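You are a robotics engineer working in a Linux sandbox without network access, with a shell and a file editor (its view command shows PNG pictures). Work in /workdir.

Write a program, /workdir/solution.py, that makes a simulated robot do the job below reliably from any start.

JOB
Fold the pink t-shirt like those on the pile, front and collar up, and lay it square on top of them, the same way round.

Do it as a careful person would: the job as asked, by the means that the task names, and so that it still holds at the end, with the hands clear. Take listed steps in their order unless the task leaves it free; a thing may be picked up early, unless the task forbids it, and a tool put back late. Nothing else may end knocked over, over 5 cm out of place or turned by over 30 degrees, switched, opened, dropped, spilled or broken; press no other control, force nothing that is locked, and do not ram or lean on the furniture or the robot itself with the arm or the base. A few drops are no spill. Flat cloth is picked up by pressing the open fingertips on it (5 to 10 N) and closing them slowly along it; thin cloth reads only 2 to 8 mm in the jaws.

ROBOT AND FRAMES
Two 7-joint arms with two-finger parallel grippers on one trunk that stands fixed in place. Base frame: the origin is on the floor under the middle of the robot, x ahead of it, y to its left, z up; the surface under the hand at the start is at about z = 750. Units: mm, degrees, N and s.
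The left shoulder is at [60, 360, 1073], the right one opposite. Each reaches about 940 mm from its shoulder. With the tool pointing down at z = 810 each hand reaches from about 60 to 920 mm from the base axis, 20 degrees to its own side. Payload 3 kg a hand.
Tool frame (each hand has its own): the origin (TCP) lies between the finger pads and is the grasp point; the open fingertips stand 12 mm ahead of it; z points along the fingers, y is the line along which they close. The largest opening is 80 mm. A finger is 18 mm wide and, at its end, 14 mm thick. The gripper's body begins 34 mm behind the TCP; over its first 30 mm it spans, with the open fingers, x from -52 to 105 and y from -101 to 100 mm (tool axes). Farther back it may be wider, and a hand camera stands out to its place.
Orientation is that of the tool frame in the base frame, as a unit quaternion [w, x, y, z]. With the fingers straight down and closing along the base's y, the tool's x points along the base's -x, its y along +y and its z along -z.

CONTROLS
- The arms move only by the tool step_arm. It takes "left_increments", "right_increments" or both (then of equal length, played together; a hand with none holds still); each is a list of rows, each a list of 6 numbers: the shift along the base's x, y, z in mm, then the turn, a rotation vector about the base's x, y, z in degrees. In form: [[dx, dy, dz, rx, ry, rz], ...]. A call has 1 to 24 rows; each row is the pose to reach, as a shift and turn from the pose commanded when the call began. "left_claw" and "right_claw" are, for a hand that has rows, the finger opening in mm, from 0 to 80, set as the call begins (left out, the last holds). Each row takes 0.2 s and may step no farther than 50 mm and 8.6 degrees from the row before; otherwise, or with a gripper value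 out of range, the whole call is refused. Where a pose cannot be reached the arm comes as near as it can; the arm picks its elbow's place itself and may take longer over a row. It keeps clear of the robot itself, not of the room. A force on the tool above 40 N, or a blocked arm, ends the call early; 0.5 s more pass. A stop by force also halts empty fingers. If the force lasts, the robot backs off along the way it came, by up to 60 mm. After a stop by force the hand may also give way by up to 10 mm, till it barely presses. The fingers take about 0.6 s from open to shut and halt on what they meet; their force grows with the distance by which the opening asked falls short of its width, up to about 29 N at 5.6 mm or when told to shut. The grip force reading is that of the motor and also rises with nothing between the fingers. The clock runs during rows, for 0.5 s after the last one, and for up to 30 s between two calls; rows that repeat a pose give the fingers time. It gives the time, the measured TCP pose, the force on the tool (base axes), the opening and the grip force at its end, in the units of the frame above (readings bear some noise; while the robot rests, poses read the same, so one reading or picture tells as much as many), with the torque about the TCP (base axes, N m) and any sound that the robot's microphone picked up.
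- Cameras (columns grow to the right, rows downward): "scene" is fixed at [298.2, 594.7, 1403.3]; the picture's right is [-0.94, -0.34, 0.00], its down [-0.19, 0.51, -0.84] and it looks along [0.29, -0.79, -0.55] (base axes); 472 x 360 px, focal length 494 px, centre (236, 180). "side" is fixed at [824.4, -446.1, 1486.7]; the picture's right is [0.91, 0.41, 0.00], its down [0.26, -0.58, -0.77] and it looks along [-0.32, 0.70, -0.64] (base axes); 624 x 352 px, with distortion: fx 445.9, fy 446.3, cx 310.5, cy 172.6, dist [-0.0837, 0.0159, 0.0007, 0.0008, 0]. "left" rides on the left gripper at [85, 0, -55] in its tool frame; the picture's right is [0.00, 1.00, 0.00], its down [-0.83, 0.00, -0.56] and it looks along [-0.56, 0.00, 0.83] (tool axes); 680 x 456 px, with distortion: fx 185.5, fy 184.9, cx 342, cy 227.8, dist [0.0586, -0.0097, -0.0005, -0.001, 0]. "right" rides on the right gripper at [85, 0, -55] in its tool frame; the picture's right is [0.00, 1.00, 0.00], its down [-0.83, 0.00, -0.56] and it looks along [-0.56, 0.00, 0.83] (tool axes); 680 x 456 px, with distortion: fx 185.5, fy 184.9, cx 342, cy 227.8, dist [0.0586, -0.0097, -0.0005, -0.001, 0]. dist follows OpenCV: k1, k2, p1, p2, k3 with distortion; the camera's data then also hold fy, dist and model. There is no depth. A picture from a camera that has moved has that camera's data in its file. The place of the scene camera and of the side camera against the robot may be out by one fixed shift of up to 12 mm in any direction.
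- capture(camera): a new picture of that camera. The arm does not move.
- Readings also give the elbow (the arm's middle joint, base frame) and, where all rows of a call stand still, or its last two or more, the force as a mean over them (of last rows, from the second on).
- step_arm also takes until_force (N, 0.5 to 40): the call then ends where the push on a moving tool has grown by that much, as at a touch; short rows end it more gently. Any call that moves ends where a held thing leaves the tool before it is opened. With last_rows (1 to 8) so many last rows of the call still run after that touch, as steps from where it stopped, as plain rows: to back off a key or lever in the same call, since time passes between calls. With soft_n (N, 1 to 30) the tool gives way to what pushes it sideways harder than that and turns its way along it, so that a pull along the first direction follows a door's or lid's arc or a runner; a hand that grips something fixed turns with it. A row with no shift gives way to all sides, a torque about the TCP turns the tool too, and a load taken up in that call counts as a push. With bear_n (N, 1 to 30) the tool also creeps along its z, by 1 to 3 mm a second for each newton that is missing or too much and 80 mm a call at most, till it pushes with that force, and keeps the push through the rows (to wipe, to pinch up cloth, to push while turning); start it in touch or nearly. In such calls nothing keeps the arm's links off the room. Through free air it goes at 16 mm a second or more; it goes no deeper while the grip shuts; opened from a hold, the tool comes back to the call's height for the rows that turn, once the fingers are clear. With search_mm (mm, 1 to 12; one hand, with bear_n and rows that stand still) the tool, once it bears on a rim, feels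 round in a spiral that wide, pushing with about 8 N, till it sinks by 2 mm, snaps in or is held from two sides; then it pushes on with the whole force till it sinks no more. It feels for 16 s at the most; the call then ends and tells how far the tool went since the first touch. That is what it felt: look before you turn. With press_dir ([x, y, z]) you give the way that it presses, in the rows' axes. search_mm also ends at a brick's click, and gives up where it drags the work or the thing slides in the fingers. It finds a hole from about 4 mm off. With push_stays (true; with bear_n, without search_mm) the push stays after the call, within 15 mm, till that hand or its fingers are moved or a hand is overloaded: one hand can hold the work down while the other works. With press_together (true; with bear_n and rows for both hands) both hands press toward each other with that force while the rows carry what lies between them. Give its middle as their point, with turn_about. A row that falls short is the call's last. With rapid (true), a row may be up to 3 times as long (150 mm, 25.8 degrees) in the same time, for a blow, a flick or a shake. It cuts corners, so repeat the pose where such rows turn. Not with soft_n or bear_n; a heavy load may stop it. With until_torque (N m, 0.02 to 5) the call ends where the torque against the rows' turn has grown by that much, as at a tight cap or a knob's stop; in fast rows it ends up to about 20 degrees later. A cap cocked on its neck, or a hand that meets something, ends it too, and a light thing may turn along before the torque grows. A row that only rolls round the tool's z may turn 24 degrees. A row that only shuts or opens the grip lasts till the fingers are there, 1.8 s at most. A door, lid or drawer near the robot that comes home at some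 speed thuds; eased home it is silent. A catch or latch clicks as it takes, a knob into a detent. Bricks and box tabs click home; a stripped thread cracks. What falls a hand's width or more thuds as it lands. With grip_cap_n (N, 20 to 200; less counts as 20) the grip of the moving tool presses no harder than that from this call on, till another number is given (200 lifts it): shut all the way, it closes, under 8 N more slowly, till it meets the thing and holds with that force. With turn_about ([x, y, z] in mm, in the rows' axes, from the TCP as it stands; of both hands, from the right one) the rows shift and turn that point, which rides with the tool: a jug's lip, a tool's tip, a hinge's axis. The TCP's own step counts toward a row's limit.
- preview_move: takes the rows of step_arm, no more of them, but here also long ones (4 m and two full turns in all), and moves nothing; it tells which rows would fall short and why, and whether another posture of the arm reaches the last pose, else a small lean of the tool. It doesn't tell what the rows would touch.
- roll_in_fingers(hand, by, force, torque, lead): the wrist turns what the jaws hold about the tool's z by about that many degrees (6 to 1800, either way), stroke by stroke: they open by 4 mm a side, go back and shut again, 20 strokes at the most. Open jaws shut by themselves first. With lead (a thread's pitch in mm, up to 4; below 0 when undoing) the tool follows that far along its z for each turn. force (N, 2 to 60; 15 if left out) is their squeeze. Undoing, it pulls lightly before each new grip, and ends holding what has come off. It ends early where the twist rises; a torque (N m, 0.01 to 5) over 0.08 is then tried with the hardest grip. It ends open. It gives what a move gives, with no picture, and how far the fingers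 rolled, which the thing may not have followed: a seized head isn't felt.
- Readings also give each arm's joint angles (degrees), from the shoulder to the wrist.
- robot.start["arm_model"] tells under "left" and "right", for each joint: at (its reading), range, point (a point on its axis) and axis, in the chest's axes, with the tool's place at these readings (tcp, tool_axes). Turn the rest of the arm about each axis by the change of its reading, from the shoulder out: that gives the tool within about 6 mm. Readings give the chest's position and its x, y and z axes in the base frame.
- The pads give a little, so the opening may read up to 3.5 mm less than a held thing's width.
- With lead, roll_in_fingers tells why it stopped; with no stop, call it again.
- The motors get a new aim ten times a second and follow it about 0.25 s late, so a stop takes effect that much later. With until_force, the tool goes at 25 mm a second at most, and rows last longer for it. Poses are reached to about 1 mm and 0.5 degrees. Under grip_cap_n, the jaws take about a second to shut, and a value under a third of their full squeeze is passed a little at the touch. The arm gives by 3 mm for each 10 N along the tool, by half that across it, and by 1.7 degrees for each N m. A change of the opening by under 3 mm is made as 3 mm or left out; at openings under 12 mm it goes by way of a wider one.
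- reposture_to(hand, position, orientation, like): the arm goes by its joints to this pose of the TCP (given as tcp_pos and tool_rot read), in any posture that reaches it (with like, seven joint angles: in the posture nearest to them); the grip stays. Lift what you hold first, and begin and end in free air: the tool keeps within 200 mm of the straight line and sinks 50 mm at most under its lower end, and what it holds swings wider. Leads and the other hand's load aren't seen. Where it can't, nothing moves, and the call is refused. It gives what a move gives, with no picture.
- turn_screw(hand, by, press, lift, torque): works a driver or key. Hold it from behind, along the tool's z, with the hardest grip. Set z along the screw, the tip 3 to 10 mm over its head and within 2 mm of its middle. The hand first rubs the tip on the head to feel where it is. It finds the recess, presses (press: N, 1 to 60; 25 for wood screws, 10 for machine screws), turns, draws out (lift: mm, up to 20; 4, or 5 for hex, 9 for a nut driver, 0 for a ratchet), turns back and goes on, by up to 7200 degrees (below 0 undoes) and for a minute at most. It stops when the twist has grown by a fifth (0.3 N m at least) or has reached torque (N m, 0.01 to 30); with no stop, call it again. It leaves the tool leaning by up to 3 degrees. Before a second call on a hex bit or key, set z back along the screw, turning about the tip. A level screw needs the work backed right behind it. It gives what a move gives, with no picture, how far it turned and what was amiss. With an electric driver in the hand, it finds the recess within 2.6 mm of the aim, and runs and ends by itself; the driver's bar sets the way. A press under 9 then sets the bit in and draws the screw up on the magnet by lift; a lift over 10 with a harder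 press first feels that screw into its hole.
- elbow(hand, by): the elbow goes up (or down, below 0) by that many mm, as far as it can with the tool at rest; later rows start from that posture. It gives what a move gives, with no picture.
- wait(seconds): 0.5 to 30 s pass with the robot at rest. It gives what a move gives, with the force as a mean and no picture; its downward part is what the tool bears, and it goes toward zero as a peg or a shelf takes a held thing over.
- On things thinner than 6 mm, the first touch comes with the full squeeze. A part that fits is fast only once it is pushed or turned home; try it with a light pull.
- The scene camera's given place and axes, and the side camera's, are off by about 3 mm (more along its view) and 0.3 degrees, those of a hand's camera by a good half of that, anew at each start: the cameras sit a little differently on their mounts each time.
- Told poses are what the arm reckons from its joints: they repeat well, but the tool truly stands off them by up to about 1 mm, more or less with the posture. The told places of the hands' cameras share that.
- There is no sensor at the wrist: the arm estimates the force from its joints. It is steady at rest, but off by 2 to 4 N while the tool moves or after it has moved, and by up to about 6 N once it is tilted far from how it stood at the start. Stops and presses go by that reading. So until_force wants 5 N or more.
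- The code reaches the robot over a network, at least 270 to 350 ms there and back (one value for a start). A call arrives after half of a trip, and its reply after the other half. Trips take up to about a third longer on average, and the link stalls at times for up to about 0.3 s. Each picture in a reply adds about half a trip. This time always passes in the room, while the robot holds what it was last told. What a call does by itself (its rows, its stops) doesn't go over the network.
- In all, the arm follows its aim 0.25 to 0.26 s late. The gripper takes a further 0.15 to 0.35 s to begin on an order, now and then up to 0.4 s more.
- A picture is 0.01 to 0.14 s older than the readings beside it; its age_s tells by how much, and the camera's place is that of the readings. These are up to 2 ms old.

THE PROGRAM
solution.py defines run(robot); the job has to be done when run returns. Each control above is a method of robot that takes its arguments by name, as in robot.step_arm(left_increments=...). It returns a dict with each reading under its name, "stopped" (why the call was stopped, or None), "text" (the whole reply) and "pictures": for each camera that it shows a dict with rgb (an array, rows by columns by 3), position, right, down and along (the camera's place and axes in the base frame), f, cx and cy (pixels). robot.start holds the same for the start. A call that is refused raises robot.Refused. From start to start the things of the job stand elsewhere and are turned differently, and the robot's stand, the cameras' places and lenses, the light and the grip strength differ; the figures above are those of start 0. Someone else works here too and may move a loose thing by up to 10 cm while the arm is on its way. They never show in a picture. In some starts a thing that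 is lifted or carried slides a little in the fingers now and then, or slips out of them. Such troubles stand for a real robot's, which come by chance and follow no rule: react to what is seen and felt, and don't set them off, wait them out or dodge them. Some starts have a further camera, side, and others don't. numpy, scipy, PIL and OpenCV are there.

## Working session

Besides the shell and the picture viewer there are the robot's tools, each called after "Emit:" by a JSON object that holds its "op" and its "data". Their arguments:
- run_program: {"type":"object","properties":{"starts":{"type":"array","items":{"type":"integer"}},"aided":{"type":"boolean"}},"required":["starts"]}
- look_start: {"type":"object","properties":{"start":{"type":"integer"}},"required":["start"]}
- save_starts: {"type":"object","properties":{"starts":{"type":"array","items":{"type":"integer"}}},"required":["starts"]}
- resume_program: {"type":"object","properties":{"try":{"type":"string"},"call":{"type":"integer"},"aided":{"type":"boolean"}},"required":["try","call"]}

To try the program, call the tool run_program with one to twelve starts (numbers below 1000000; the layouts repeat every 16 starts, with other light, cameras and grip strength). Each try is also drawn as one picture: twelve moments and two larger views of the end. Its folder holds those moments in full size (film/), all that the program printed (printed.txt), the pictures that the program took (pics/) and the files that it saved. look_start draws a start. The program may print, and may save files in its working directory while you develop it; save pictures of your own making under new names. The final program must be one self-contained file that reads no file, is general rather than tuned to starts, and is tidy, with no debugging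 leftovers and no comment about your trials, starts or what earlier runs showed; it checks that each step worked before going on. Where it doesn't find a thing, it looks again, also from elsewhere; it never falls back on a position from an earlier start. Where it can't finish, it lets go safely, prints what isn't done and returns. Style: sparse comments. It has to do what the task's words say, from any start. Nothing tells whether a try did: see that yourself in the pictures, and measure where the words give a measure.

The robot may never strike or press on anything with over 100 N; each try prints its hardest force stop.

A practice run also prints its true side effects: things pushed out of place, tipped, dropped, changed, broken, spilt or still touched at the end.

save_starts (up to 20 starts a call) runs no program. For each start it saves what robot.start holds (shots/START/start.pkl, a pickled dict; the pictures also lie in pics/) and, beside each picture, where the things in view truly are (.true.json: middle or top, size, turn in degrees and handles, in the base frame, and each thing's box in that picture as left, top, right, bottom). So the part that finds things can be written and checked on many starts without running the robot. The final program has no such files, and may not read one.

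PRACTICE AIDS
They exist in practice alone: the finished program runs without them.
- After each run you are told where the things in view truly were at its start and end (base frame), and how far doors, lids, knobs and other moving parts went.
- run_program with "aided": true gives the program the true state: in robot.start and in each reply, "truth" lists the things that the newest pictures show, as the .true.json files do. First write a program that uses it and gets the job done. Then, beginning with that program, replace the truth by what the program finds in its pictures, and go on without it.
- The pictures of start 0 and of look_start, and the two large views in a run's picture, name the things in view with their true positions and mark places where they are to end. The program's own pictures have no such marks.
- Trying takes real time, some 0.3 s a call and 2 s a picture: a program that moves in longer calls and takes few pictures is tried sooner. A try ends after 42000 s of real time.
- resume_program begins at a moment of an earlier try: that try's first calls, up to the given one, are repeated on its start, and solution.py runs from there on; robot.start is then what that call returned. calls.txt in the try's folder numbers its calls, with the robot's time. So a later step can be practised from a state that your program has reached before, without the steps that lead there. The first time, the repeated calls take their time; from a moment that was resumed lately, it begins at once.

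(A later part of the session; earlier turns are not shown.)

```bash
cd /workdir && sed -n 1,420p src/job.py
```

```text
# ---------------------------------------------------------------- job

# A grip: distance from the side edge, distance from the end edge, opening of the jaws.
HEM_HOLD = (13.0, 20.0, 38.0)
HEM_FOLD = (18.0, 14.0, 34.0)
SLEEVE_FOLD = (22.0, 0.0, 38.0)
END_FOLD = (20.0, 21.0, 42.0)
CARRY = (0.0, 20.0, 58.0)
SWEEP = 55.0
SLEEVE_PATH, CUFF_SHIFT, DRAW = (12.0, 0.0, 0.25), 0.0, 70.0
SLEEVE_TAKEUP, HEM_TAKEUP, HALF_TAKEUP = 10.0, 3.0, 12.0
PATIENCE = 900.0


class Grip:
    def __init__(self, xy, ridge, opening, tilt=0.0):
        self.xy, self.ridge, self.opening, self.tilt = np.asarray(xy, float), ridge, opening, tilt


def tip_grip(mask, tip):
    points = places(mask)
    near = points[np.linalg.norm(points - tip, axis=1) < 45]
    inward = unit((near if len(near) > 10 else points).mean(axis=0) - tip)
    return Grip(tip + 17.0 * inward, heading(inward), 42.0)


def in_turn(goal, now, far_first):
    """Legs to the goal; of two hands one behind the other, each goes while the other is out of its way."""
    if len(goal) == 2:
        apart = now[LEFT][0] - now[RIGHT][0]
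        if abs(apart[0]) > apart[1]:
            return [{h: goal[h]} for h in sorted(HANDS, key=lambda h: now[h][0][0], reverse=far_first)]
    return [goal]


def either_way(first, second, limits):
    """The margin of the better way to share two paths between the hands."""
    return np.maximum(*[np.min([pair_margin(l, r, limit) for l, r, limit in zip(left, right, limits)], axis=0)
                        for left, right in ((first, second), (second, first))])


def alone(hand, start, goal):
    return np.minimum(reach_margin(hand, start, PINCH_REACH), reach_margin(hand, goal, LOW_REACH))


class Job:
    def __init__(self, robot):
        self.arms = Arms(robot)
        self.views = [View(robot.start["pictures"][hand]) for hand in HANDS]
        self.table = self.pile = None
        self.spot = np.array([550.0, 0.0])
        self.tries = 0
        self.lays = []
        self.tangled = False

    def move(self, *args, **options):
        why = self.arms.move(*args, **options)
        if why:
            raise Mishap(why)

    def holds(self, hand):
        return 0.7 < self.arms.gap(hand) < 28

    def check_hold(self, hands):
        if not all(self.holds(hand) for hand in hands):
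            raise Mishap("the cloth slipped out")

    # ---- looking

    def cloth(self, views):
        pink = np.any([v.pink for v in views], axis=0) & ~np.any([v.wood for v in views], axis=0)
        return biggest(closed(opened(pink, 3), 4), grown(self.table.top, 20))

    def look_pose(self, hand, xy, height=400.0):
        out = np.asarray(xy, float) - SHOULDER[hand][:2]
        return air_pose(hand, SHOULDER[hand][:2] + unit(out) * np.clip(np.linalg.norm(out), 430, 740), height, 0.0, -12.0)

    def aside(self, hand, xy):
        return {hand: self.look_pose(hand, xy + [-40, SIDE[hand] * 380])}

    def look(self, centre, before=(), jaws=None):
        self.spot = np.asarray(centre, float)
        goal = {h: self.look_pose(h, self.spot + [15, SIDE[h] * 180]) for h in HANDS}
        self.move([*before, *in_turn(goal, self.arms.pose, True)], jaws, 130)
        for hand in HANDS:
            self.arms.untwist(hand)
        self.views = [View(self.arms.picture(hand)) for hand in HANDS]
        return self.cloth(self.views)

    def let_go(self, centre, hands=HANDS, opening=46, sweep=None):
        """Open the fingers, stroke the pinched edge flat on the way to the sweep's poses, rise and look."""
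        ends = sweep or {h: self.arms.pose[h] for h in hands}
        rise = {h: (pos + [0, 0, 70], rot) for h, (pos, rot) in ends.items()}
        return self.look(centre, [1, *[(sweep, 20)] * bool(sweep), (rise, 35)], dict.fromkeys(hands, opening))

    def survey(self):
        views = list(self.views)
        self.table = Table(views)
        mask = self.cloth(views)
        self.look(places(mask if area(mask) > 5000 else self.table.free).mean(axis=0))
        self.table = Table(views + self.views)
        return self.cloth(self.views)

    def front_up(self, mask):
        prints = np.any([v.printed for v in self.views], axis=0)
        return area(opened(closed(prints & mask, 6), 6)) > 1300

    def find_shirt(self):
        middle = places(self.table.free).mean(axis=0)
        for centre in (middle, (middle + self.pile.centre) / 2, middle + [0, 200]):
            mask = self.look(centre)
            if area(mask) > 8000:
                return mask
        raise Trouble("the pink t-shirt is not in view")

    def view_from_above(self, xy, height):
        hand = min(HANDS, key=lambda h: radius(h, xy))
        self.move([{hand: self.look_pose(hand, xy + [50, 0], 330)}], stride=130)
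        return View(self.arms.picture(hand), height)

    def teal_spot(self, views):
        teal = biggest(opened(np.any([v.teal for v in views], axis=0) & grown(self.table.top, 60), 10))
        return places(teal).mean(axis=0) if area(teal) > 4000 else None

    def find_pile(self):
        near = self.pile.centre if self.pile else self.teal_spot(self.views)
        for shift in ((0, -400), (150, -600), (200, -250), (0, 300)):
            view = self.view_from_above(self.spot + shift if near is None else near, Pile.HEIGHT)
            pile, near = Pile.seen_in(view), self.teal_spot([view])
            if pile:
                self.pile = pile
                return
        raise Trouble("the pile is not in view")

    # ---- pinching

    def press(self, grips, yaws, top, others=None):
        def leg(height):
            return {h: press_pose(h, g.xy, height, yaws[h], g.tilt) for h, g in grips.items()}

        down = leg(top - 2.5)
        above = [{h: (pos + [0, 0, rise], rot) for h, (pos, rot) in down.items()} for rise in (100, 30, 10)]
        why = self.arms.move([*in_turn({**above[0], **(others or {})}, {**down, **(others or {})}, False),
                              (above[1], 72), (above[2], 21), (down, 7)], {h: g.opening for h, g in grips.items()}, 130)
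        if why and any(np.linalg.norm(self.arms.pos(h) - down[h][0]) > 12 for h in grips):
            raise Mishap(why)
        for step in (2.0, 2.5, 3.0, 3.5, 4.0, 4.0, 4.0):
            push = {h: self.arms.force(h)[2] for h in grips}
            rise = {h: -step if f < 3.0 else (f - 8) / 7 if f > 14 else 0.0 for h, f in push.items()}
            if not any(rise.values()):
                break
            self.arms.move([{h: self.arms.shifted(h, [0, 0, rise[h]]) for h in grips}])

    def pinch(self, grips, yaws=None, top=3.0, others=None, inward=None):
        yaws = yaws or {h: easy_yaw(h, g.xy, g.ridge) for h, g in grips.items()}
        for _ in range(2):
            self.press(grips, yaws, top, others)
            if self.arms.move([1], dict.fromkeys(grips, 0)):
                self.move([1], dict.fromkeys(grips, 0))
            grips = {h: Grip(g.xy + (0 if inward is None else 7 * inward), g.ridge, g.opening + 8, g.tilt)
                     for h, g in grips.items() if not self.holds(h)}
            if not grips:
                return
        raise Mishap("the fingers closed on nothing")

    # ---- spreading

    def pick_up(self, mask):
        """Pinch the shirt anywhere, on the table if it can be had there, else on the pile."""
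        over_pile = depth_inside(self.pile.mask)
        depth = np.min([depth_inside(mask), self.table.room + 15, -over_pile - 20], axis=0)
        top = 15.0 if area(mask) < 5e4 else 7.0
        if depth.max() < 14:
            depth, top = np.minimum(depth_inside(mask), over_pile - 10), Pile.HEIGHT + 14
        if depth.max() < 5:
            raise Trouble("the pink t-shirt lies where it cannot be picked up")
        points = places(depth > min(35.0, 0.7 * depth.max()))
        hand = min(HANDS, key=lambda h: radius(h, points.mean(axis=0)))
        scores = points @ direction(SIDE[hand] * 90 + 70 * self.tries) + 4 * reach_margin(hand, points, 790).clip(max=0)
        self.tries += 1
        grip = Grip(points[np.argmax(scores)], 0.0, 50.0)
        others = self.aside(OTHER[hand], grip.xy if top < Pile.HEIGHT else self.spot)
        self.pinch({hand: grip}, top=top, others=others)
        if top > Pile.HEIGHT:
            self.move([{hand: air_pose(hand, grip.xy, 420, self.arms.yaw(hand))}])
        return hand

    def take_lowest_point(self, holder):
        """Hang the shirt from one hand, trail it out on the table and pinch its end with the other."""
        taker, arms, space = OTHER[holder], self.arms, self.table.space
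        _, spot, angle = self.table.best_place(lambda place: [
            reach_margin(holder, place(0, 0), 860), reach_margin(holder, place(600, 0), LOW_REACH),
            pair_margin(*[place(330, 0), place(600, 0)][::-1 if holder == LEFT else 1], PINCH_REACH),
            reach_margin(taker, place(100, 0), 800), radius(taker, place(100, 0)) - 350, radius(holder, place(600, 0)) - 350,
            space(place(0, 0), 60), space(place(150, 0), 100), space(place(340, 0), 80), space(place(600, 0), -190)],
            SIDE[holder] * 90 + np.arange(-45, 46, 15))
        way, end = direction(angle), spot + 600 * direction(angle)
        yaw = easy_yaw(holder, end, angle, facing=spot)
        rise = {h: arms.shifted(h, [0, 0, 110 if h == holder else 60]) for h in HANDS if arms.pos(h)[2] < TABLE_Z + 250}
        trail = [({holder: air_pose(holder, spot + ahead * way, height, yaw)}, 62) for ahead, height in ((60, 495), (300, 395))]
        self.move([int(self.holds(taker)), (rise, 60),
                   {holder: air_pose(holder, spot, 560, yaw), taker: self.look_pose(taker, spot - 320 * way, 380)}, 3, *trail,
                   ({holder: air_pose(holder, end, 130, yaw),
                     taker: self.look_pose(taker, spot + 170 * way + [30, 0], 290)}, 75)], {taker: 60}, 120)
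        self.check_hold([holder])
        self.spot = spot + 300 * way
        mask = self.cloth([View(arms.picture(taker))])
        points = places(mask & (self.table.room > 0))
        if len(points) < 500:
            raise Mishap("the trailing end is not in view")
        reach = points @ way
        ends = [(tip @ way + 0.7 * pointed, tip) for tip, pointed in sharp_corners(mask) if space(tip) > 0]
        ends.append((reach.min() + 100, points[reach < reach.min() + 2].mean(axis=0)))
        grip = tip_grip(mask, min(ends, key=lambda option: option[0])[1])
        if np.linalg.norm(grip.xy - end) < 270:
            grip.ridge, grip.tilt = angle + np.clip(wrap(grip.ridge - angle), -25, 25), 12.0
        self.pinch({taker: grip}, {taker: easy_yaw(taker, grip.xy, grip.ridge, facing=end)}, inward=way)

    def open_out(self, holder, regrips):
        self.lays, self.tangled = [], False
        for _ in range(regrips):
            self.take_lowest_point(holder)
            holder = OTHER[holder]
        return self.stretch_and_lay()

    def stretch_and_lay(self):
        """Pull the shirt taut between the hands and draw it out on the table."""
        arms, space = self.arms, self.table.space

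        def site(span, depth):
            return self.table.best_place(lambda place: [
                pair_margin(place(0, span / 2), place(0, -span / 2), LOW_REACH),
                pair_margin(place(-depth - 50, span / 2), place(-depth - 50, -span / 2), 930) - 40,
                pair_margin(place(-290, 160), place(-290, -160), PINCH_REACH),
                *[space(place(x, side * y), 12) for x, y in ((0, 250), (-depth, 170)) for side in (1, -1)]],
                range(-50, 51, 10))[1:]

        def abreast(ahead, span, height):
            return {h: air_pose(h, spot + turned((ahead, SIDE[h] * span / 2), angle), height, angle - SIDE[h] * 80)
                    for h in HANDS}

        spot, angle = site(500, 300)
        span = np.clip(np.linalg.norm(arms.pos(LEFT) - arms.pos(RIGHT)) - 20, 225, 420)
        rise = {h: arms.shifted(h, [0, 0, 60]) for h in HANDS}
        self.move([(rise, 60), abreast(-350, span, 390)], stride=85)
        self.check_hold(HANDS)
        arms.move([(abreast(-350, 560, 390), 6)], until_force=5.5)
        self.check_hold(HANDS)
        span, legs = np.linalg.norm(arms.pos(LEFT) - arms.pos(RIGHT)) - 14, []
        if span < 390:
            span = max(span - 28, 230)
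            spot, angle = site(span, 400)
            legs = [abreast(-450, span, 450), 2, abreast(-440, span, 415)]
        self.move([*legs, abreast(-20, span, 50), abreast(0, span - 14, 16)], stride=58)
        return self.let_go(spot + turned((-150 - 40 * bool(legs), 0), angle))

    def folding_margins(self, place):
        margins = [self.table.space(place(*mirrored(point, side)), needed) for side in (1, -1)
                   for point, needed in ((HEM, 5), (CUFF, 0), (SLEEVE, 0), (SHOULDER_SEAM, -10), (COLLAR, -20))]
        for side in (1, -1):
            for path in ([place(85, side * 222), place(75, -side * 55)], [place(-195, side * 140), place(-195, side * 40)]):
                margins.append(np.maximum(*[alone(hand, *path) for hand in HANDS]))
        return margins + [either_way(*[[place(-195, y), place(180, y)] for y in (80, -80)], (PINCH_REACH - 10, LOW_REACH))]

    def lay_by_hem(self, corners, middle, flip):
        """Lift the shirt by its hem and draw it out on the table, turning it over once or twice."""
        arms, (from_side, from_end, opening) = self.arms, HEM_HOLD
        across = unit(corners[LEFT] - corners[RIGHT])
        inward = np.sign(normal(across) @ (middle - corners[LEFT])) * normal(across)
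        grips = {h: Grip(corners[h] - SIDE[h] * from_side * across + from_end * inward, heading(across), opening) for h in HANDS}
        side = np.sign(normal(inward) @ across) * (-1 if flip else 1)
        half = np.linalg.norm(grips[LEFT].xy - grips[RIGHT].xy) / 2 + 2
        _, centre, angle = self.table.best_place(lambda place: self.folding_margins(place) + [
            pair_margin(place(-170, side * half), place(-170, -side * half), LOW_REACH),
            pair_margin(place(235, side * half), place(235, -side * half), HIGH_REACH) + 15],
            np.arange(-80, 81, 5) + (0 if side > 0 else 180))
        swing = wrap(angle + side * 90 - heading(across))
        yaws = {h: easy_yaw(h, g.xy, g.ridge, swing, centre, grips[OTHER[h]].xy) for h, g in grips.items()}
        self.pinch(grips, yaws, inward=inward)

        def abreast(ahead, height):
            return {h: air_pose(h, centre + turned((-ahead, SIDE[h] * side * half), angle), height, yaws[h] + swing)
                    for h in HANDS}

        def farthest(places):
            return next((x for x in places if all(slack(h, *p) > 5 for h, p in abreast(x, 410).items())), places[-1])

        start, legs = farthest(range(-275, -150, 10)), [({h: arms.shifted(h, [*(30 * inward), 70]) for h in HANDS}, 45)]
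        if not flip:
            back = farthest(range(150, 20, -10))
            legs += [abreast(back, 410), 3, (abreast(back - 10, 375), 52), (abreast(back - 290, 130), 52)]
        self.move([*legs, abreast(start, 410), 3], stride=70)
        self.check_hold(HANDS)
        self.move([abreast(start + 10, 375), abreast(128, 26), (abreast(168, 10), 25)], stride=52)
        self.lays.append("hem")
        return self.let_go(centre, opening=26, sweep=abreast(168 + SWEEP, 8))

    def share(self, points):
        """Two points by the hand that takes each, if both are known and within reach."""
        if any(point is None for point in points):
            return None
        left, right = max((points, points[::-1]), key=lambda pair: pair_margin(*pair, PINCH_REACH + 15))
        if pair_margin(left, right, PINCH_REACH + 15) < -5 or min(self.table.space(left), self.table.space(right)) < -8:
            return None
        return {LEFT: left, RIGHT: right}

    def spread(self, shirt):
        """One step toward a shirt that lies open and face down."""
        mask = shirt.mask
        if self.tangled or area(mask) < 5.5e4 or len(self.lays) > 5:
            return self.open_out(self.pick_up(mask), 2)
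        hems, sleeves = ([shirt.corner(mirrored(point, side)) for side in (1, -1)] for point in (HEM, SLEEVE))
        hem = self.share(hems)
        if hem and 255 < np.linalg.norm(hem[LEFT] - hem[RIGHT]) < 345:
            return self.lay_by_hem(hem, shirt.edge.mean(axis=0), self.front_up(mask) or area(mask) < 1.1e5)
        pairs = [("sleeves", self.share(sleeves))]
        if shirt.error < 8 and area(mask) < 1e5:
            pairs += [("diagonal", self.share([hems[i], sleeves[1 - i]])) for i in (0, 1)]
        else:
            pairs.append(("corners", self.neighbours(mask)))
        for name, pair in pairs:
            if pair and self.lays[-1:] != [name]:
                return self.lay_by_corners(mask, pair, name)
        return self.open_out(self.pick_up(mask), 2)

    def lay_by_corners(self, mask, pair, name):
        self.lays.append(name)
        self.pinch({h: tip_grip(mask, pair[h]) for h in HANDS})
        return self.stretch_and_lay()

    def neighbours(self, mask):
        """The sharpest two free corners that are about as far apart as the ends of a hem or a side."""
        found = sharp_corners(mask)
        rated = [(pointed + 30 * sum(np.linalg.norm(tip - other) < 130 for other, _ in found), tip) for tip, pointed in found]
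        pairs = sorted(itertools.combinations(rated, 2), key=lambda pair: pair[0][0] + pair[1][0])
        shared = (self.share([a, b]) for (_, a), (_, b) in pairs if 235 < np.linalg.norm(a - b) < 410)
        return next(filter(None, shared), None)

    def ready(self, trunk):
        if trunk.error > 4.8 or trunk.scale.min() < 0.92 or self.front_up(trunk.mask):
            return False
        if min(side * trunk.sleeve_end(side)[1] for side in (1, -1)) < (175 if "hem" in self.lays else 215):
            return False
        return min(self.folding_margins(trunk.place)) > -35

    # ---- folding

    def fold(self, folds, top, land, arch, sweep, centre, bulge=np.zeros(2)):
        """Carry one or two grips from where their cloth belongs over to their goals, and look at the result."""
        plans = []
        for hands in ([HANDS, HANDS[::-1]] if len(folds) == 2 else [[LEFT], [RIGHT]]):
            grips, goals, yaws, paths = {}, {}, {}, {}
            for hand, (grip, start, goal), (other, _, _) in zip(hands, folds, folds[::-1]):
                grips[hand], goals[hand] = grip, goal
                yaws[hand] = easy_yaw(hand, grip.xy, grip.ridge, 0.0, goal, None if other is grip else other.xy)
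                yaw = unwound(hand, grip.xy, press_pose(hand, grip.xy, top, yaws[hand], grip.tilt)[1])
                crest = 14 + arch * np.linalg.norm(goal - start) / 2
                paths[hand] = [air_pose(hand, start + (goal - start) * (1 - np.cos(np.pi * s)) / 2 + bulge * np.sin(np.pi * s),
                                        top + s * (land - top) + crest * np.sin(np.pi * s) ** 0.7,
                                        yaw + s * (yaws[hand] - yaw), grip.tilt)
                               for s in np.arange(0.125, 1.01, 0.125).clip(max=0.9999)]
                paths[hand].append(air_pose(hand, goal + sweep * unit(goal - start), land + 2, yaws[hand], grip.tilt))
            margin = alone(hand, grip.xy, goal) if other is grip else min(
                pair_margin(grips[LEFT].xy, grips[RIGHT].xy, PINCH_REACH), pair_margin(goals[LEFT], goals[RIGHT], LOW_REACH))
            plans.append((margin, grips, yaws, [{h: paths[h][i] for h in hands} for i in range(9)]))
        margin, grips, yaws, legs = max(plans, key=lambda plan: plan[0])
        if margin < -30:
            raise Mishap("the fold is out of reach")
        idle = {h: self.look_pose(h, centre + [-60, SIDE[h] * 400]) for h in HANDS if h not in grips}
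        self.pinch(grips, yaws, top, idle, unit(folds[0][2] - folds[0][1]))
        self.move([(legs[0], 25), *legs[1:-1]])
        self.check_hold(grips)
        return self.let_go(centre, list(grips), 26, legs[-1])

    def sleeve_fold(self, trunk, side, crease):
        """A sleeve that trails toward the collar is first drawn out to where it belongs."""
        from_side, _, opening = SLEEVE_FOLD
        along, out = trunk.sleeve_end(side) * [1, side]
        trailing = max(along - SLEEVE[0], 0.0)
        if trailing < 10 and CUFF_SHIFT:
            along -= CUFF_SHIFT
            out = side * trunk.side(side, along, 4)
        grip = Grip(trunk.place(along, side * (out - from_side)), trunk.angle, opening)
        along, out = along - trailing, max(out, min(out + 1.1 * trailing, SLEEVE[1] - 5)) - from_side
        return grip, trunk.place(along, side * out), trunk.place(along - SLEEVE_PATH[0], side * (2 * (crease + SLEEVE_TAKEUP) - out))

    def hem_fold(self, trunk, side, crease, hem):
        from_side, from_end, opening = HEM_FOLD
        grip = Grip(trunk.hem_corner(side) + turned((from_end, -side * from_side), trunk.angle), trunk.angle, opening)
        return grip, grip.xy, trunk.place(hem[0] + from_end, side * (2 * (crease + HEM_TAKEUP) - side * hem[1] + from_side))

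    def fold_side(self, trunk, side, crease, hem, land):
        """The sleeve, drawn low across the back, turns the whole side over; a hem that stays behind follows."""
        trunk.see(self.fold([self.sleeve_fold(trunk, side, crease)], 3.0, land, SLEEVE_PATH[2], 35.0, trunk.centre,
                            -SLEEVE_PATH[1] * direction(trunk.angle)))
        if side * trunk.side(side, 85, 55) > crease + 30:
            raise Mishap("the sleeve did not stay folded")
        if side * trunk.side(side, -160, 50) > crease + 36:
            trunk.see(self.fold([self.hem_fold(trunk, side, crease, hem)], 3.0, 20.0, 0.7, 1.0, trunk.centre))

    def fold_sides(self, trunk):
        first = min((1, -1), key=lambda side: side * trunk.sleeve_end(side)[1])
        hems = {side: (trunk.end(-1, side * 110), side * HEM[1] * trunk.scale[1]) for side in (1, -1)}
        for side, land in ((first, 16.0), (-first, 24.0)):
            self.fold_side(trunk, side, self.pile.size[1] / 2, hems[side], land)
        strip = Slab(trunk.mask, trunk.angle)
        if strip.length < 385 or abs(strip.width - self.pile.size[1]) > 28 or strip.fill < 0.9:
            raise Mishap("the sides are not folded straight")
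        return strip

    def fold_half(self, strip):
        """Fold the hem over toward the collar; the packet's length runs from the crease to the collar."""
        from_side, from_end, opening = END_FOLD
        crease = strip.length / 2 - self.pile.size[0] + 6 - HALF_TAKEUP
        left, right = (strip.side(side, 28 - strip.length / 2) for side in (1, -1))
        half = max((left - right) / 2 - from_side, 58.0)
        if left - right < 136:
            raise Mishap("the hem is bunched")
```

```bash
cd /workdir && sed -n 421,900p src/job.py
```

```text
        folds = []
        for across in (half, -half):
            along = strip.end(-1, (left + right) / 2 + 0.85 * across) + from_end
            grip = Grip(strip.place(along, (left + right) / 2 + across), strip.angle + 90, opening, 16.0)
            folds.append((grip, grip.xy, strip.place(2 * crease - along, across)))
        packet = Slab(self.fold(folds, 6.0, 36.0, 0.4, 35.0, strip.place(crease + 100, 0)), strip.angle)
        if np.abs(packet.size - self.pile.size).max() > 32 or packet.overhang > 28 or packet.fill < 0.85:
            raise Mishap("the hem is not folded square")
        return packet

    # ---- stacking

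    def stack(self, packet):
        """Lift the packet by its crease, cuffs included, and draw it onto the pile collar first, which turns it face up."""
        pile, (_, from_end, opening) = self.pile, CARRY
        ahead, way = direction(packet.angle), direction(pile.angle)
        middle = np.mean([packet.side(side, 35 - packet.length / 2) for side in (1, -1)])
        grip = Grip(packet.place(packet.end(-1) + from_end, middle), packet.angle + 90, opening)
        hang = packet.length - from_end - 10
        goal = pile.centre + (packet.length / 2 - hang) * way
        hand = min(HANDS, key=lambda h: max(radius(h, goal + hang * way), radius(h, grip.xy)))

        def strain(plan):
            yaw, swing = plan
            return abs(swing) / 20 + max(twist(hand, grip.xy, yaw), twist(hand, goal, yaw + swing))

        yaw, swing = min(((wrap(grip.ridge, 180.0) + a, wrap(pile.angle - packet.angle + 180) + b)
                          for a in (-180, 0, 180) for b in (-360, 0, 360)), key=strain)
        self.pinch({hand: grip}, {hand: yaw}, 10.0, self.aside(OTHER[hand], grip.xy), ahead)
        top = Pile.HEIGHT + hang + 20
        start, end = grip.xy + 0.7 * hang * ahead, goal + (hang + DRAW) * way
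        self.move([({hand: air_pose(hand, grip.xy + 15 * ahead, 50, yaw)}, 25), ({hand: air_pose(hand, start, top + 20, yaw)}, 45)]
                  + [({hand: air_pose(hand, start + s * (end - start), top + 20, yaw + s * swing)}, 45)
                     for s in np.arange(1, 11) / 10 if s == 1 or abs(swing) > 30] + [3], stride=60)
        self.check_hold([hand])
        self.move([{hand: air_pose(hand, end, top - 10, yaw + swing)},
                   {hand: air_pose(hand, goal + 30 * way, Pile.HEIGHT + 34, yaw + swing)},
                   ({hand: air_pose(hand, goal, Pile.HEIGHT + 20, yaw + swing)}, 15)], stride=36)
        self.move([1, ({hand: self.arms.shifted(hand, [0, 0, 70])}, 35)], {hand: 44})

    def flaws(self):
        """What keeps the shirt on the pile from being neatly folded and square on it."""
        pile, view = self.pile, self.view_from_above(self.pile.centre, Pile.HEIGHT + 14)
        self.views = [view]
        packet = Slab(self.cloth(self.views), pile.angle)
        corners = turned(packet.corners() - pile.centre, -pile.angle)
        bare = turned(places(opened(view.teal & grown(packet.mask, 60), 4)) - packet.centre, -packet.angle)
        checks = {
            "its size differs from the pile's": np.abs(packet.size - pile.size).max() < 22,
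            "it is not square on the pile": np.abs(np.abs(corners) - pile.size / 2).max() < 24
                                            and (np.abs(bare) - packet.size / 2).max(initial=0) < 22,
            "a part of it sticks out": packet.overhang < 13 and packet.fill > 0.88,
            "it is not smooth": packet.furrows(view) < 0.17,
            "its front is not up": self.front_up(packet.mask)}
        return [flaw for flaw, sound in checks.items() if not sound]

    # ---- the whole

    def set_down(self):
        """Lower whatever the hands hold, open them and take them up and apart."""
        arms = self.arms
        for hand in HANDS:
            if self.holds(hand) and arms.pos(hand)[2] > TABLE_Z + 130:
                arms.move([{hand: air_pose(hand, arms.pos(hand)[:2], 110, arms.yaw(hand))}])
        arms.move([1, {h: arms.shifted(h, [0, 0, 40]) for h in HANDS}], dict.fromkeys(HANDS, 46))
        for hand in HANDS:
            away = unit(arms.pos(hand)[:2] - arms.pos(OTHER[hand])[:2]) + unit(SHOULDER[hand][:2] + [400, 0] - arms.pos(hand)[:2])
            arms.move([{hand: arms.shifted(hand, [*(50 * away), 70])}])

    def recover(self, again):
        arms = self.arms
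        holders = [h for h in HANDS if self.holds(h) and arms.pos(h)[2] > TABLE_Z + 100]
        if holders and not again:
            return self.open_out(holders[0], 1)
        if any(arms.pos(h)[2] < TABLE_Z + 250 or self.holds(h) for h in HANDS) or again:
            self.set_down()
        return self.look(self.spot)

    def work(self):
        mask, mishaps = self.survey(), 0
        self.find_pile()
        while mishaps < 6:
            try:
                if mask is None:
                    mask = self.recover(mishaps > 1)
                if area(mask) < 8000:
                    mask = self.find_shirt()
                shirt = Shirt(mask)
                trunk = Trunk(shirt)
                if mishaps < 2 and self.ready(trunk):
                    self.tangled = True
                    packet = self.fold_half(self.fold_sides(trunk))
                    self.find_pile()
                    self.stack(packet)
                    flaws = self.flaws()
                    if not flaws:
                        return
                    if self.arms.time > PATIENCE:
                        raise Trouble("the pink t-shirt lies on the pile, but " + " and ".join(flaws))
                    self.note(" and ".join(flaws))
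                    mask = self.cloth(self.views)
                elif self.arms.time > 1.4 * PATIENCE:
                    raise Trouble("the pink t-shirt could not be spread out for folding")
                else:
                    mask = self.spread(shirt)
                mishaps = 0
            except Mishap as mishap:
                self.note(mishap)
                mask, mishaps = None, mishaps + 1
        raise Trouble("the arms cannot get at the pink t-shirt")

    def note(self, mishap):
        print("Starting again:", mishap)


def run(robot):
    job = Job(robot)
    try:
        job.work()
    except (Trouble, Mishap, robot.Refused) as trouble:
        print("Not done:", trouble)
        job.set_down()
```

```bash
cd /workdir && cat src/debug.py src/var1.py src/real1.py src/ghost.py src/probe2.py tools/dry.py
```

```text
import re, os, time, pickle, sys, traceback
START = int((re.findall(r'start(\d+)', os.getcwd()) or [os.environ.get('START', 0)])[-1])
REAL = 'runs' in os.getcwd()
LOG = open('log.txt', 'w') if REAL else sys.stdout
def log(*a): print(*[str(np.round(x, 1).tolist()).replace(', ', ',').replace('.0,', ',').replace('.0]', ']') if isinstance(x, (np.ndarray, np.floating, float)) else x for x in a], file=LOG, flush=True)
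class Cap(BaseException): pass
class Spy:
    cap = 1e9; peek = False; prev = ''
    def __init__(s, robot):
        s.r = robot; s.start = robot.start; s.Refused = robot.Refused; s.t = robot.start.get('t', 0); s.shirt = None; s.n = 0; s.last = robot.start
        s.note(robot.start)
    def note(s, r):
        for t in r.get('truth') or []:
            if 'pink' in t['name']: s.shirt = t
    def where(s):
        f = sys._getframe(2); names = []
        while f and f.f_code.co_name not in ('work', 'run'):
            if f.f_code.co_name not in ('move', 'wrapped', 'picture', '<listcomp>', 'step_arm'): names.append(f.f_code.co_name)
            f = f.f_back
        return '<'.join(names[:2])
    def step_arm(s, **a):
        if s.t > s.cap: raise Cap()
        hs = [h for h in HANDS if h + '_increments' in a]; w = s.where()
        if s.peek:
            opening = [h for h in hs if a.get(h + '_claw', 0) > 0 and s.last[h + '_finger_gap'] < 28]
            for cam in s.peek(w, opening, s.prev): s.capture(cam, 'peek')
        s.prev = w
        t = time.time(); r = s.r.step_arm(**a); s.n += 1; s.last = r
        log('#%d %s t=%.1f +%.1f %dr %.0fs' % (s.n, w, r['t'], r['t'] - s.t, len(a[hs[0] + '_increments']), time.time() - t),
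            ' | '.join('%s %s f%s g%.1f j3=%d' % (h[0], np.round(r[h + '_tcp_pos']).astype(int).tolist(), np.round(r[h + '_force']).astype(int).tolist(), r[h + '_finger_gap'], r[h + '_joint angles'][2]) for h in hs).replace(', ', ','), (r['stopped'] or '')[:110])
        s.t = r['t']; return r
    def preview_move(s, **a):
        r = s.r.preview_move(**a); s.n += 1; log('#%d preview' % s.n, r['text'][:260].replace('\n', ' ')); return r
    def reposture_to(s, **a):
        s.n += 1
        try: r = s.r.reposture_to(**a)
        except s.Refused as e: log('reposture refused', str(e)[:150]); raise
        log('#%d reposture' % s.n, a['hand'], r['t'] - s.t, np.array(r[a['hand'] + '_joint angles'])); s.t = r['t']; s.last = r; return r
    def capture(s, camera, tag='cap'):
        r = s.r.capture(camera=camera); s.n += 1; s.note(r)
        if camera not in r['pictures']: return r
        if REAL: pickle.dump((r['pictures'][camera], s.shirt), open('%s%03d_%s.pkl' % (tag, s.n, camera), 'wb'))
        if s.shirt and r.get('truth') and (camera != 'left' or tag == 'peek'):
            log('#%d %s' % (s.n, tag), camera, np.array(s.shirt['own_corners']), 'neck', np.array(s.shirt['neck']), 'open', str(s.shirt['lies_open']), 'top', s.shirt['top_z'])
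        return r
    def __getattr__(s, k): return getattr(s.r, k)
def after(cls, name, fn):
    old = getattr(cls, name)
    def wrapped(self, *a, **k):
        r = old(self, *a, **k); fn(self, r, *a); return r
    setattr(cls, name, wrapped)
after(Shirt, '__init__', lambda s, r, *a: log('  SHIRT err', s.error, s.centre, s.angle, 'scale', s.scale * 100, 'crease', s.crease, 'area', area(s.mask) / 1e3))
after(Trunk, '__init__', lambda s, r, *a: log('  TRUNK err', s.error, s.centre, s.angle, 'scale', s.scale * 100))
after(Slab, '__init__', lambda s, r, *a: isinstance(s, Pile) or log('  SLAB', s.centre, 'angle', s.angle, 'LxW', s.length, s.width, 'over', s.overhang, 'fill', s.fill * 100))
after(Pile, '__init__', lambda s, r, *a: log('  PILE', s.centre, 'angle', s.angle, 'LxW', s.length, s.width))
after(Table, 'best_place', lambda s, r, *a: log('  place', r[0], r[1], r[2]))
after(Job, 'front_up', lambda s, r, *a: log('  front', r))
after(Job, 'sleeve_fold', lambda s, r, *a: log('  sleeve', a[1], r[0].xy, r[1], r[2]))
after(Job, 'hem_fold', lambda s, r, *a: log('  hemfold', a[1], r[0].xy, r[1], r[2]))
Job.note = lambda s, m: log('  MISHAP', str(m)[:150])
def run(robot):
    robot = Spy(robot); setup(robot); t = time.time()
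    try: robot.job = Job(robot); robot.job.work(); end = 'done'
    except Trouble as e: end = 'trouble ' + str(e)
    except Cap: end = 'cap'
    except Exception: end = 'crash'; log(traceback.format_exc())
    log(end); print(end, round(robot.t), round(time.time() - t))
after(Job, 'flaws', lambda s, r, *a: log('  FLAWS', r))
after(Slab, 'furrows', lambda s, r, *a: log('  furrows', r * 100))
after(Job, 'lay_by_corners', lambda s, r, *a: log('  laid', a[2]))

def variant():
    global CARRY, SLEEVE_PATH, CUFF_SHIFT, DRAW
    k = [0, 1, 2, 5, 6, 9, 12, 13, 15, 7, 10, 11, 3, 14, 4, 8].index(START % 16) % 12
    SLEEVE_PATH, CUFF_SHIFT = [((12, 0, 0.25), 0), ((0, 15, 0.25), 0), ((6, 0, 0.25), 28), ((-8, 30, 0.3), 0)][k % 4]
    CARRY = [(0, 14, 48), (0, 21, 60), (0, 27, 72)][[0, 1, 0, 2, 1, 2, 1, 1, 2, 0, 2, 1][k]]
    log('VARIANT', SLEEVE_PATH, CUFF_SHIFT, CARRY, DRAW)

def setup(spy):
    variant(); spy.cap = 300
    def peek(w, opening, prev):
        return ['right'] if w == 'stack' and prev == 'stack' and not opening and spy.last['right_tcp_pos'][0] > spy.job.pile.centre[0] else []
    spy.peek = peek
    old = Job.flaws
    def flaws(s):
        r = old(s)
        if r and spy.t > 190: raise Cap()
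        return r
    Job.flaws = flaws

# free-air rehearsal: the cloth is imagined, the arms are real
def setup(spy):
    global TABLE_Z
    rng = np.random.default_rng(START); G = {'front': (START // 16) % 2 == 1, 'mask': None}
    variant(); TAIL = [150, 400, 250][START % 3]
    def shape(centre, angle, creases):
        pts = places(Shirt.DEPTH > 0) - Shirt.ANCHOR
        for c in creases: pts = Shirt.creased(pts, c)
        m = np.zeros(Shirt.DEPTH.shape, bool); ij = np.round(cells(centre + turned(pts, angle))).astype(int)
        m[ij[:, 0].clip(0, m.shape[0] - 1), ij[:, 1].clip(0, m.shape[1] - 1)] = True
        return closed(m, 4)
    old_place = Table.best_place
    def bp(s, *a):
        r = old_place(s, *a); G['place'] = r; return r
    Table.best_place = bp
    real_cloth, real_survey, real_pile = Job.cloth, Job.survey, Job.find_pile
    def cloth(s, views):
        w = [f.name for f in traceback.extract_stack()]
        if 'survey' in w: return real_cloth(s, views)
        _, c, a = G['place']
        if 'take_lowest_point' in w: return drawn(c + turned([(TAIL, 0), (TAIL + 70, 70), (590, 70), (590, -70), (TAIL + 70, -70)], a))
        if 'stretch_and_lay' in w: return shape(c + turned((-85, 0), a), a + 4, [(0, 90)])
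        if 'lay_by_hem' in w: G['front'] = False; G['cr'] = []; return shape(c, a, [])
        if 'fold_side' in w:
            G['n'] = G.get('n', 0) + 1
            G['cr'].append((G['side'] * 90, 88))
            return shape(c, a, G['cr'])
        if 'fold_half' in w: return shape(c, a, G['cr'] + [(180, 16) if G['in'] @ direction(a) > 0 else (0, -16)])
        return drawn(s.pile.centre + rng.uniform(-12, 12, 2) + turned([(110, 90), (110, -90), (-110, -90), (-110, 90)], s.pile.angle + rng.uniform(-6, 6)))
    Slab.furrows = lambda s, v: G.setdefault('fu', [0.0, 0.3][:1 + START // 32]).pop()
    Job.cloth = cloth; Job.front_up = lambda s, m: G['front'] or any(f.name == 'flaws' for f in traceback.extract_stack())
    fs, fo = Job.fold_side, Job.fold
    def fold_side(s, shirt, side, *a): G['side'] = side; return fs(s, shirt, side, *a)
    def fold(s, folds, *a): G['in'] = folds[0][2] - folds[0][0].xy; return fo(s, folds, *a)
    Job.fold_side, Job.fold = fold_side, fold
    def find_pile(s):
        if s.pile is None:
            try: real_pile(s)
            except Trouble:
                if REAL: raise
                s.pile = Pile.__new__(Pile); s.pile.centre = np.array(spy.r.pile[:2]); s.pile.angle = 46.0 if START % 16 in (4, 8) else 1.0; s.pile.size = np.array([221., 186]); s.pile.mask = drawn(s.pile.centre + [(105, 86), (105, -86), (-105, -86), (-105, 86)])
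            global at
            at = lambda xy, height: np.array([xy[0], xy[1], TABLE_Z + height + (72 if REAL else 0)])
    Job.find_pile = find_pile
    Arms.force = lambda s, h: np.array([0, 0, 8.0])
    Arms.gap = lambda s, h: max(4.0, s.last[h + '_finger_gap'])
    mv = Arms.move
    def move(s, legs, *a, **k):
        if 'until_force' in k: legs = [({h: s.shifted(h, (0.2 if START % 2 else 0.01) * (p[0] - s.pos(h))) for h, p in legs[0][0].items()}, 5)]; k = {}
        bad = [(h, np.round(r[h][0]), round(slack(h, *r[h]))) for r in s.rows(legs, 40) for h in HANDS if slack(h, *r[h]) < 0]
        if bad: log('  SLACK', min(bad, key=lambda b: b[2]))
        why = mv(s, legs, *a, **k)
        if why: log('  WHY', why[:100], {h: np.array(s.last[h + '_joint angles']).round().tolist() for h in HANDS})
        if why and 'force' in why: raise Cap()
    Arms.move = move

def far_pose(hand, xy, height, way):
    for slant in range(0, 61, 2):
        rot = tool(way + 180.0, -slant)
        pos = at(xy, height + 7.0 * np.sin(np.radians(slant))) - FINGERTIP * rot[:, 2]
        if slack(hand, pos, rot) > 10: break
    log('  slant', slant, 'slack', slack(hand, pos, rot))
    return pos, rot
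def piles(s, tag):
    for cam in HANDS:
        r = s.arms.robot.capture(camera=cam)
        log(tag, cam, [(t['name'][7:12], t['centre'], t['yaw'], t['tilt']) for t in r['truth'] if 'folded' in t['name']])
def work(s):
    s.survey(); s.find_pile(); arms = s.arms; p = s.pile; piles(s, 'before')
    force = [4, 8, 15][(START // 16) % 3]
    xy = p.place(-58, 0); left = direction(p.angle + 90); way = bearing(RIGHT, xy)
    pose = far_pose(RIGHT, xy, 42, way); up = lambda pose, d: (pose[0] + [0, 0, d], pose[1])
    s.move([{RIGHT: up(pose, 200)}, {RIGHT: up(pose, 60)}, ({RIGHT: up(pose, 10)}, 25)], {RIGHT: 80}, 100)
    log(arms.move([({RIGHT: up(pose, -15)}, 5)], until_force=6))
    log(arms.move([2, ({RIGHT: arms.shifted(RIGHT, [*(110 * left), 0])}, 8)], bear_n=force, press_dir=[0, 0, -1]))
    s.move([{RIGHT: arms.shifted(RIGHT, [0, 0, 80])}])
    s.find_pile(); piles(s, 'dragged')
    q = s.pile; back = p.centre - q.centre; way = heading(back); go = np.linalg.norm(back)
    if go < 30: return
    start = q.centre - (86 + 25) * unit(back); end = p.centre - (86 + 15) * unit(back)
    a, b = far_pose(LEFT, start, 14, way), far_pose(LEFT, end, 14, way)
    a = (b[0] + [*(start - end), 0], b[1])
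    s.move([s.aside(RIGHT, q.centre), {LEFT: up(a, 250)}, {LEFT: up(a, 60)}, ({LEFT: a}, 20), ({LEFT: b}, 10), ({LEFT: (b[0] - [*(30 * unit(back)), 0], b[1])}, 20), {LEFT: (b[0] - [*(80 * unit(back)), -200], b[1])}], {LEFT: 80}, 100)
    s.find_pile(); piles(s, 'pushed')
Job.work = work
def setup(spy): spy.cap = 60
# dry run of solution.py against a fake robot that only checks the call format
import sys, runpy, numpy as np
sys.path.insert(0,'/workdir/tools')
from common import *
from scipy.spatial.transform import Rotation as Rot
class Fake:
    class Refused(Exception): pass
    def __init__(s,n):
        s.pile={0:(540,-415),12:(540,-415),1:(640,-415),2:(540,-664),3:(540,-664),5:(540,-714),6:(590,-614),7:(540,-614),9:(590,-664),10:(490,-614),11:(490,-614),14:(490,-614),13:(640,-614),15:(640,-664),4:(958,-53),8:(887,-124)}[n%16]; n%=16; s.start=start(n); s.start['truth']=list(truth(n).values()); s.st={k:v for k,v in s.start.items() if k not in('pictures',)}
    def step_arm(s,**a):
        k=3 if a.get('rapid') else 1; n=set()
        for h in('left','right'):
            if h+'_increments' not in a: assert h+'_claw' not in a; continue
            rows=np.array(a[h+'_increments']); assert 1<=len(rows)<=24; n.add(len(rows))
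            P=np.vstack([np.zeros(6),rows])
            assert np.linalg.norm(np.diff(P[:,:3],axis=0),axis=1).max()<=50*k
            Rr=Rot.from_rotvec(P[:,3:],degrees=True); assert np.degrees((Rr[1:]*Rr[:-1].inv()).magnitude()).max()<=8.6*k
            s.st[h+'_tcp_pos']=list(np.array(s.st[h+'_tcp_pos'])+rows[-1,:3])
            q=s.st[h+'_tool_rot']; q=(Rr[-1]*Rot.from_quat(q[1:]+q[:1])).as_quat(); s.st[h+'_tool_rot']=[q[3],q[0],q[1],q[2]]
            if h+'_claw' in a: s.st[h+'_finger_gap']=max(3,a[h+'_claw'])
        assert len(n)==1
        s.st['t']+=0.2*n.pop()+0.85
        return dict(s.st)
    def preview_move(s,**a): return {'text':'ok'}
    def capture(s,camera,**k):
        s.st['t']+=.5
        return dict(stopped=None,truth=s.start['truth'],pictures=s.start['pictures'])
if __name__=='__main__':
    import os
    for n in sys.argv[1:]: os.environ['START']=n; runpy.run_path('/workdir/solution.py')['run'](Fake(int(n)))
```

```bash
cd /workdir && cat tools/stereo.py tools/seq.py tools/stackstat.py && ls runs | tail -50
```

```text
import sys,pickle,numpy as np,cv2
sys.path.insert(0,'/workdir/tools'); from sheet import sheet
exec(''.join(open('/workdir/src/%s.py'%n).read() for n in('core','shirt')))
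def relief(pics,centre,angle,heights,half=(130,115)):
    zone=centre+turned(np.stack(np.meshgrid(np.arange(half[0],-half[0],-1.5),np.arange(half[1],-half[1],-1.5),indexing='ij'),-1),angle)
    greys=[np.log(p['rgb'].astype(np.float32).sum(axis=2)+12) for p in pics]; S=[]
    for h in heights:
        P=np.dstack([zone,np.full(zone.shape[:2],TABLE_Z+h)]); d=[]
        for p,g in zip(pics,greys):
            im=cv2.remap(g,*project(p,P),cv2.INTER_LINEAR); im=cv2.GaussianBlur(im,(0,0),1.0)-cv2.GaussianBlur(im,(0,0),4.0)
            d.append(im/np.sqrt(cv2.GaussianBlur(im*im,(0,0),4.0)+1e-5))
        S.append(cv2.GaussianBlur(d[0]*d[1],(0,0),6.0))
    S=np.array(S); return zone,heights[S.argmax(0)],S.max(0)
if __name__=='__main__':
    ims=[]
    for x in sys.argv[2:]:
        s,n=x.split(':'); n=int(n); d='/workdir/runs/%s_start%s/'%(sys.argv[1],s)
        l=pickle.load(open(d+'cap%03d_left.pkl'%(n-1),'rb'))[0]; r,t=pickle.load(open(d+'cap%03d_right.pkl'%n,'rb'))
        m=biggest(opened(View(r,20).pink&View(l,20).pink,4)); zone,H,S=relief([l,r],places(m).mean(0),0,np.arange(-6,90,2.),(140,140))
        inside=sample(depth_inside(m),zone)>8
        print(x,'true',t['top_z']-750,'pct',np.percentile(H[inside],[50,90,97,99]),'score',np.median(S[inside]).round(2))
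        ims.append(cv2.applyColorMap(np.clip(H*3,0,255).astype(np.uint8),cv2.COLORMAP_JET)*inside[...,None].astype(np.uint8))
    cv2.imwrite('/workdir/v/a.png',sheet(ims,4,300,sys.argv[2:]))
# seq.py RUN start: one line per look, with the step that led to it
import sys,re
for s in sys.argv[2:]:
    out=[];prev='';t=0
    for l in open('/workdir/runs/%s_start%s/log.txt'%(sys.argv[1],s)):
        m=re.match(r'#(\d+) (\S+) t=([\d.]+)',l)
        if m:
            t=float(m[3])
            if not m[2].startswith('look'): prev=m[2].split('<')[0]
            elif 'stroke' in m[2]: prev='stroke'
        m=re.match(r'#(\d+) cap right',l)
        if m: out.append('%s#%s@%d'%(prev[:7],m[1],t))
        if 'TRUNK' in l: out.append('(T%s)'%l.split()[2])
        if 'front' in l and 'True' in l: out.append('F')
        if 'MISHAP' in l: out.append('!!'+l[9:25])
    print(s,*out)
import sys,pickle,glob,re,numpy as np
src=''.join(open('/workdir/src/%s.py'%n).read() for n in('core','shirt','job')); exec(src)
run=sys.argv[1]
for d in sorted(glob.glob('/workdir/runs/%s_*'%run)):
    L=open(d+'/log.txt').read().split('\n'); hit=False
    for l in L:
        m=re.match(r'  PILE \[(\S+),(\S+)\] angle (\S+) LxW (\S+) (\S+)',l)
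        if m: P=[float(x) for x in m.groups()]
        if re.match(r'#\d+ stack ',l) or re.match(r'#\d+ (lay_on|carry)',l): hit=True
        m=re.match(r'#(\d+) cap right',l)
        if m and hit:
            hit=False; pic,t=pickle.load(open('%s/cap%03d_right.pkl'%(d,int(m[1])),'rb')); v=View(pic,54)
            mask=biggest(closed(opened(v.pink,3),4)); s=Slab(mask,P[2])
            vee=[s.end(-1,y*(s.width/2-25))-s.end(-1,0) for y in(1,-1)]
            zone=np.stack(np.meshgrid(np.linspace(-s.length/2+20,s.length/2-60,80),np.linspace(-55,55,56)),-1); pts=s.centre+turned(zone,s.angle)
            red=np.log(v.rgb[...,0]+4); prt=grown(closed((v.red>0.85)&v.seen,8),6)
            valley=cv2.morphologyEx(cv2.GaussianBlur(red,(0,0),1.0),cv2.MORPH_BLACKHAT,disc(20))
            val=sample(valley,pts)[sample(prt,pts)<0.1]
            print(d[-3:],m[1],'pile',P,'off',turned(s.centre-P[:2],-P[2]).round(),'ang %.1f'%wrap(s.angle-P[2]),'LxW %d %d over %d fill %.2f'%(s.length,s.width,s.overhang,s.fill),'vee',np.round(vee),'valley',np.percentile(val,[80,90,97]).round(2),'print %d'%area(closed((v.red>0.85)&mask,8)), 'top',t['top_z'])
014_start13
014_start15
014_start2
014_start21
014_start22
014_start25
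014_start26
014_start28
014_start43
014_start7
015_start101
015_start102
015_start103
015_start105
015_start106
015_start107
015_start108
015_start109
015_start111
015_start96
015_start97
015_start98
016_start112
016_start113
016_start114
016_start117
016_start118
016_start119
016_start121
016_start122
016_start123
016_start124
016_start125
016_start127
017_start128
017_start129
017_start130
017_start133
017_start134
017_start135
017_start137
017_start138
017_start139
017_start140
017_start141
017_start143
018_start20
018_start24
018_start36
018_start4
```

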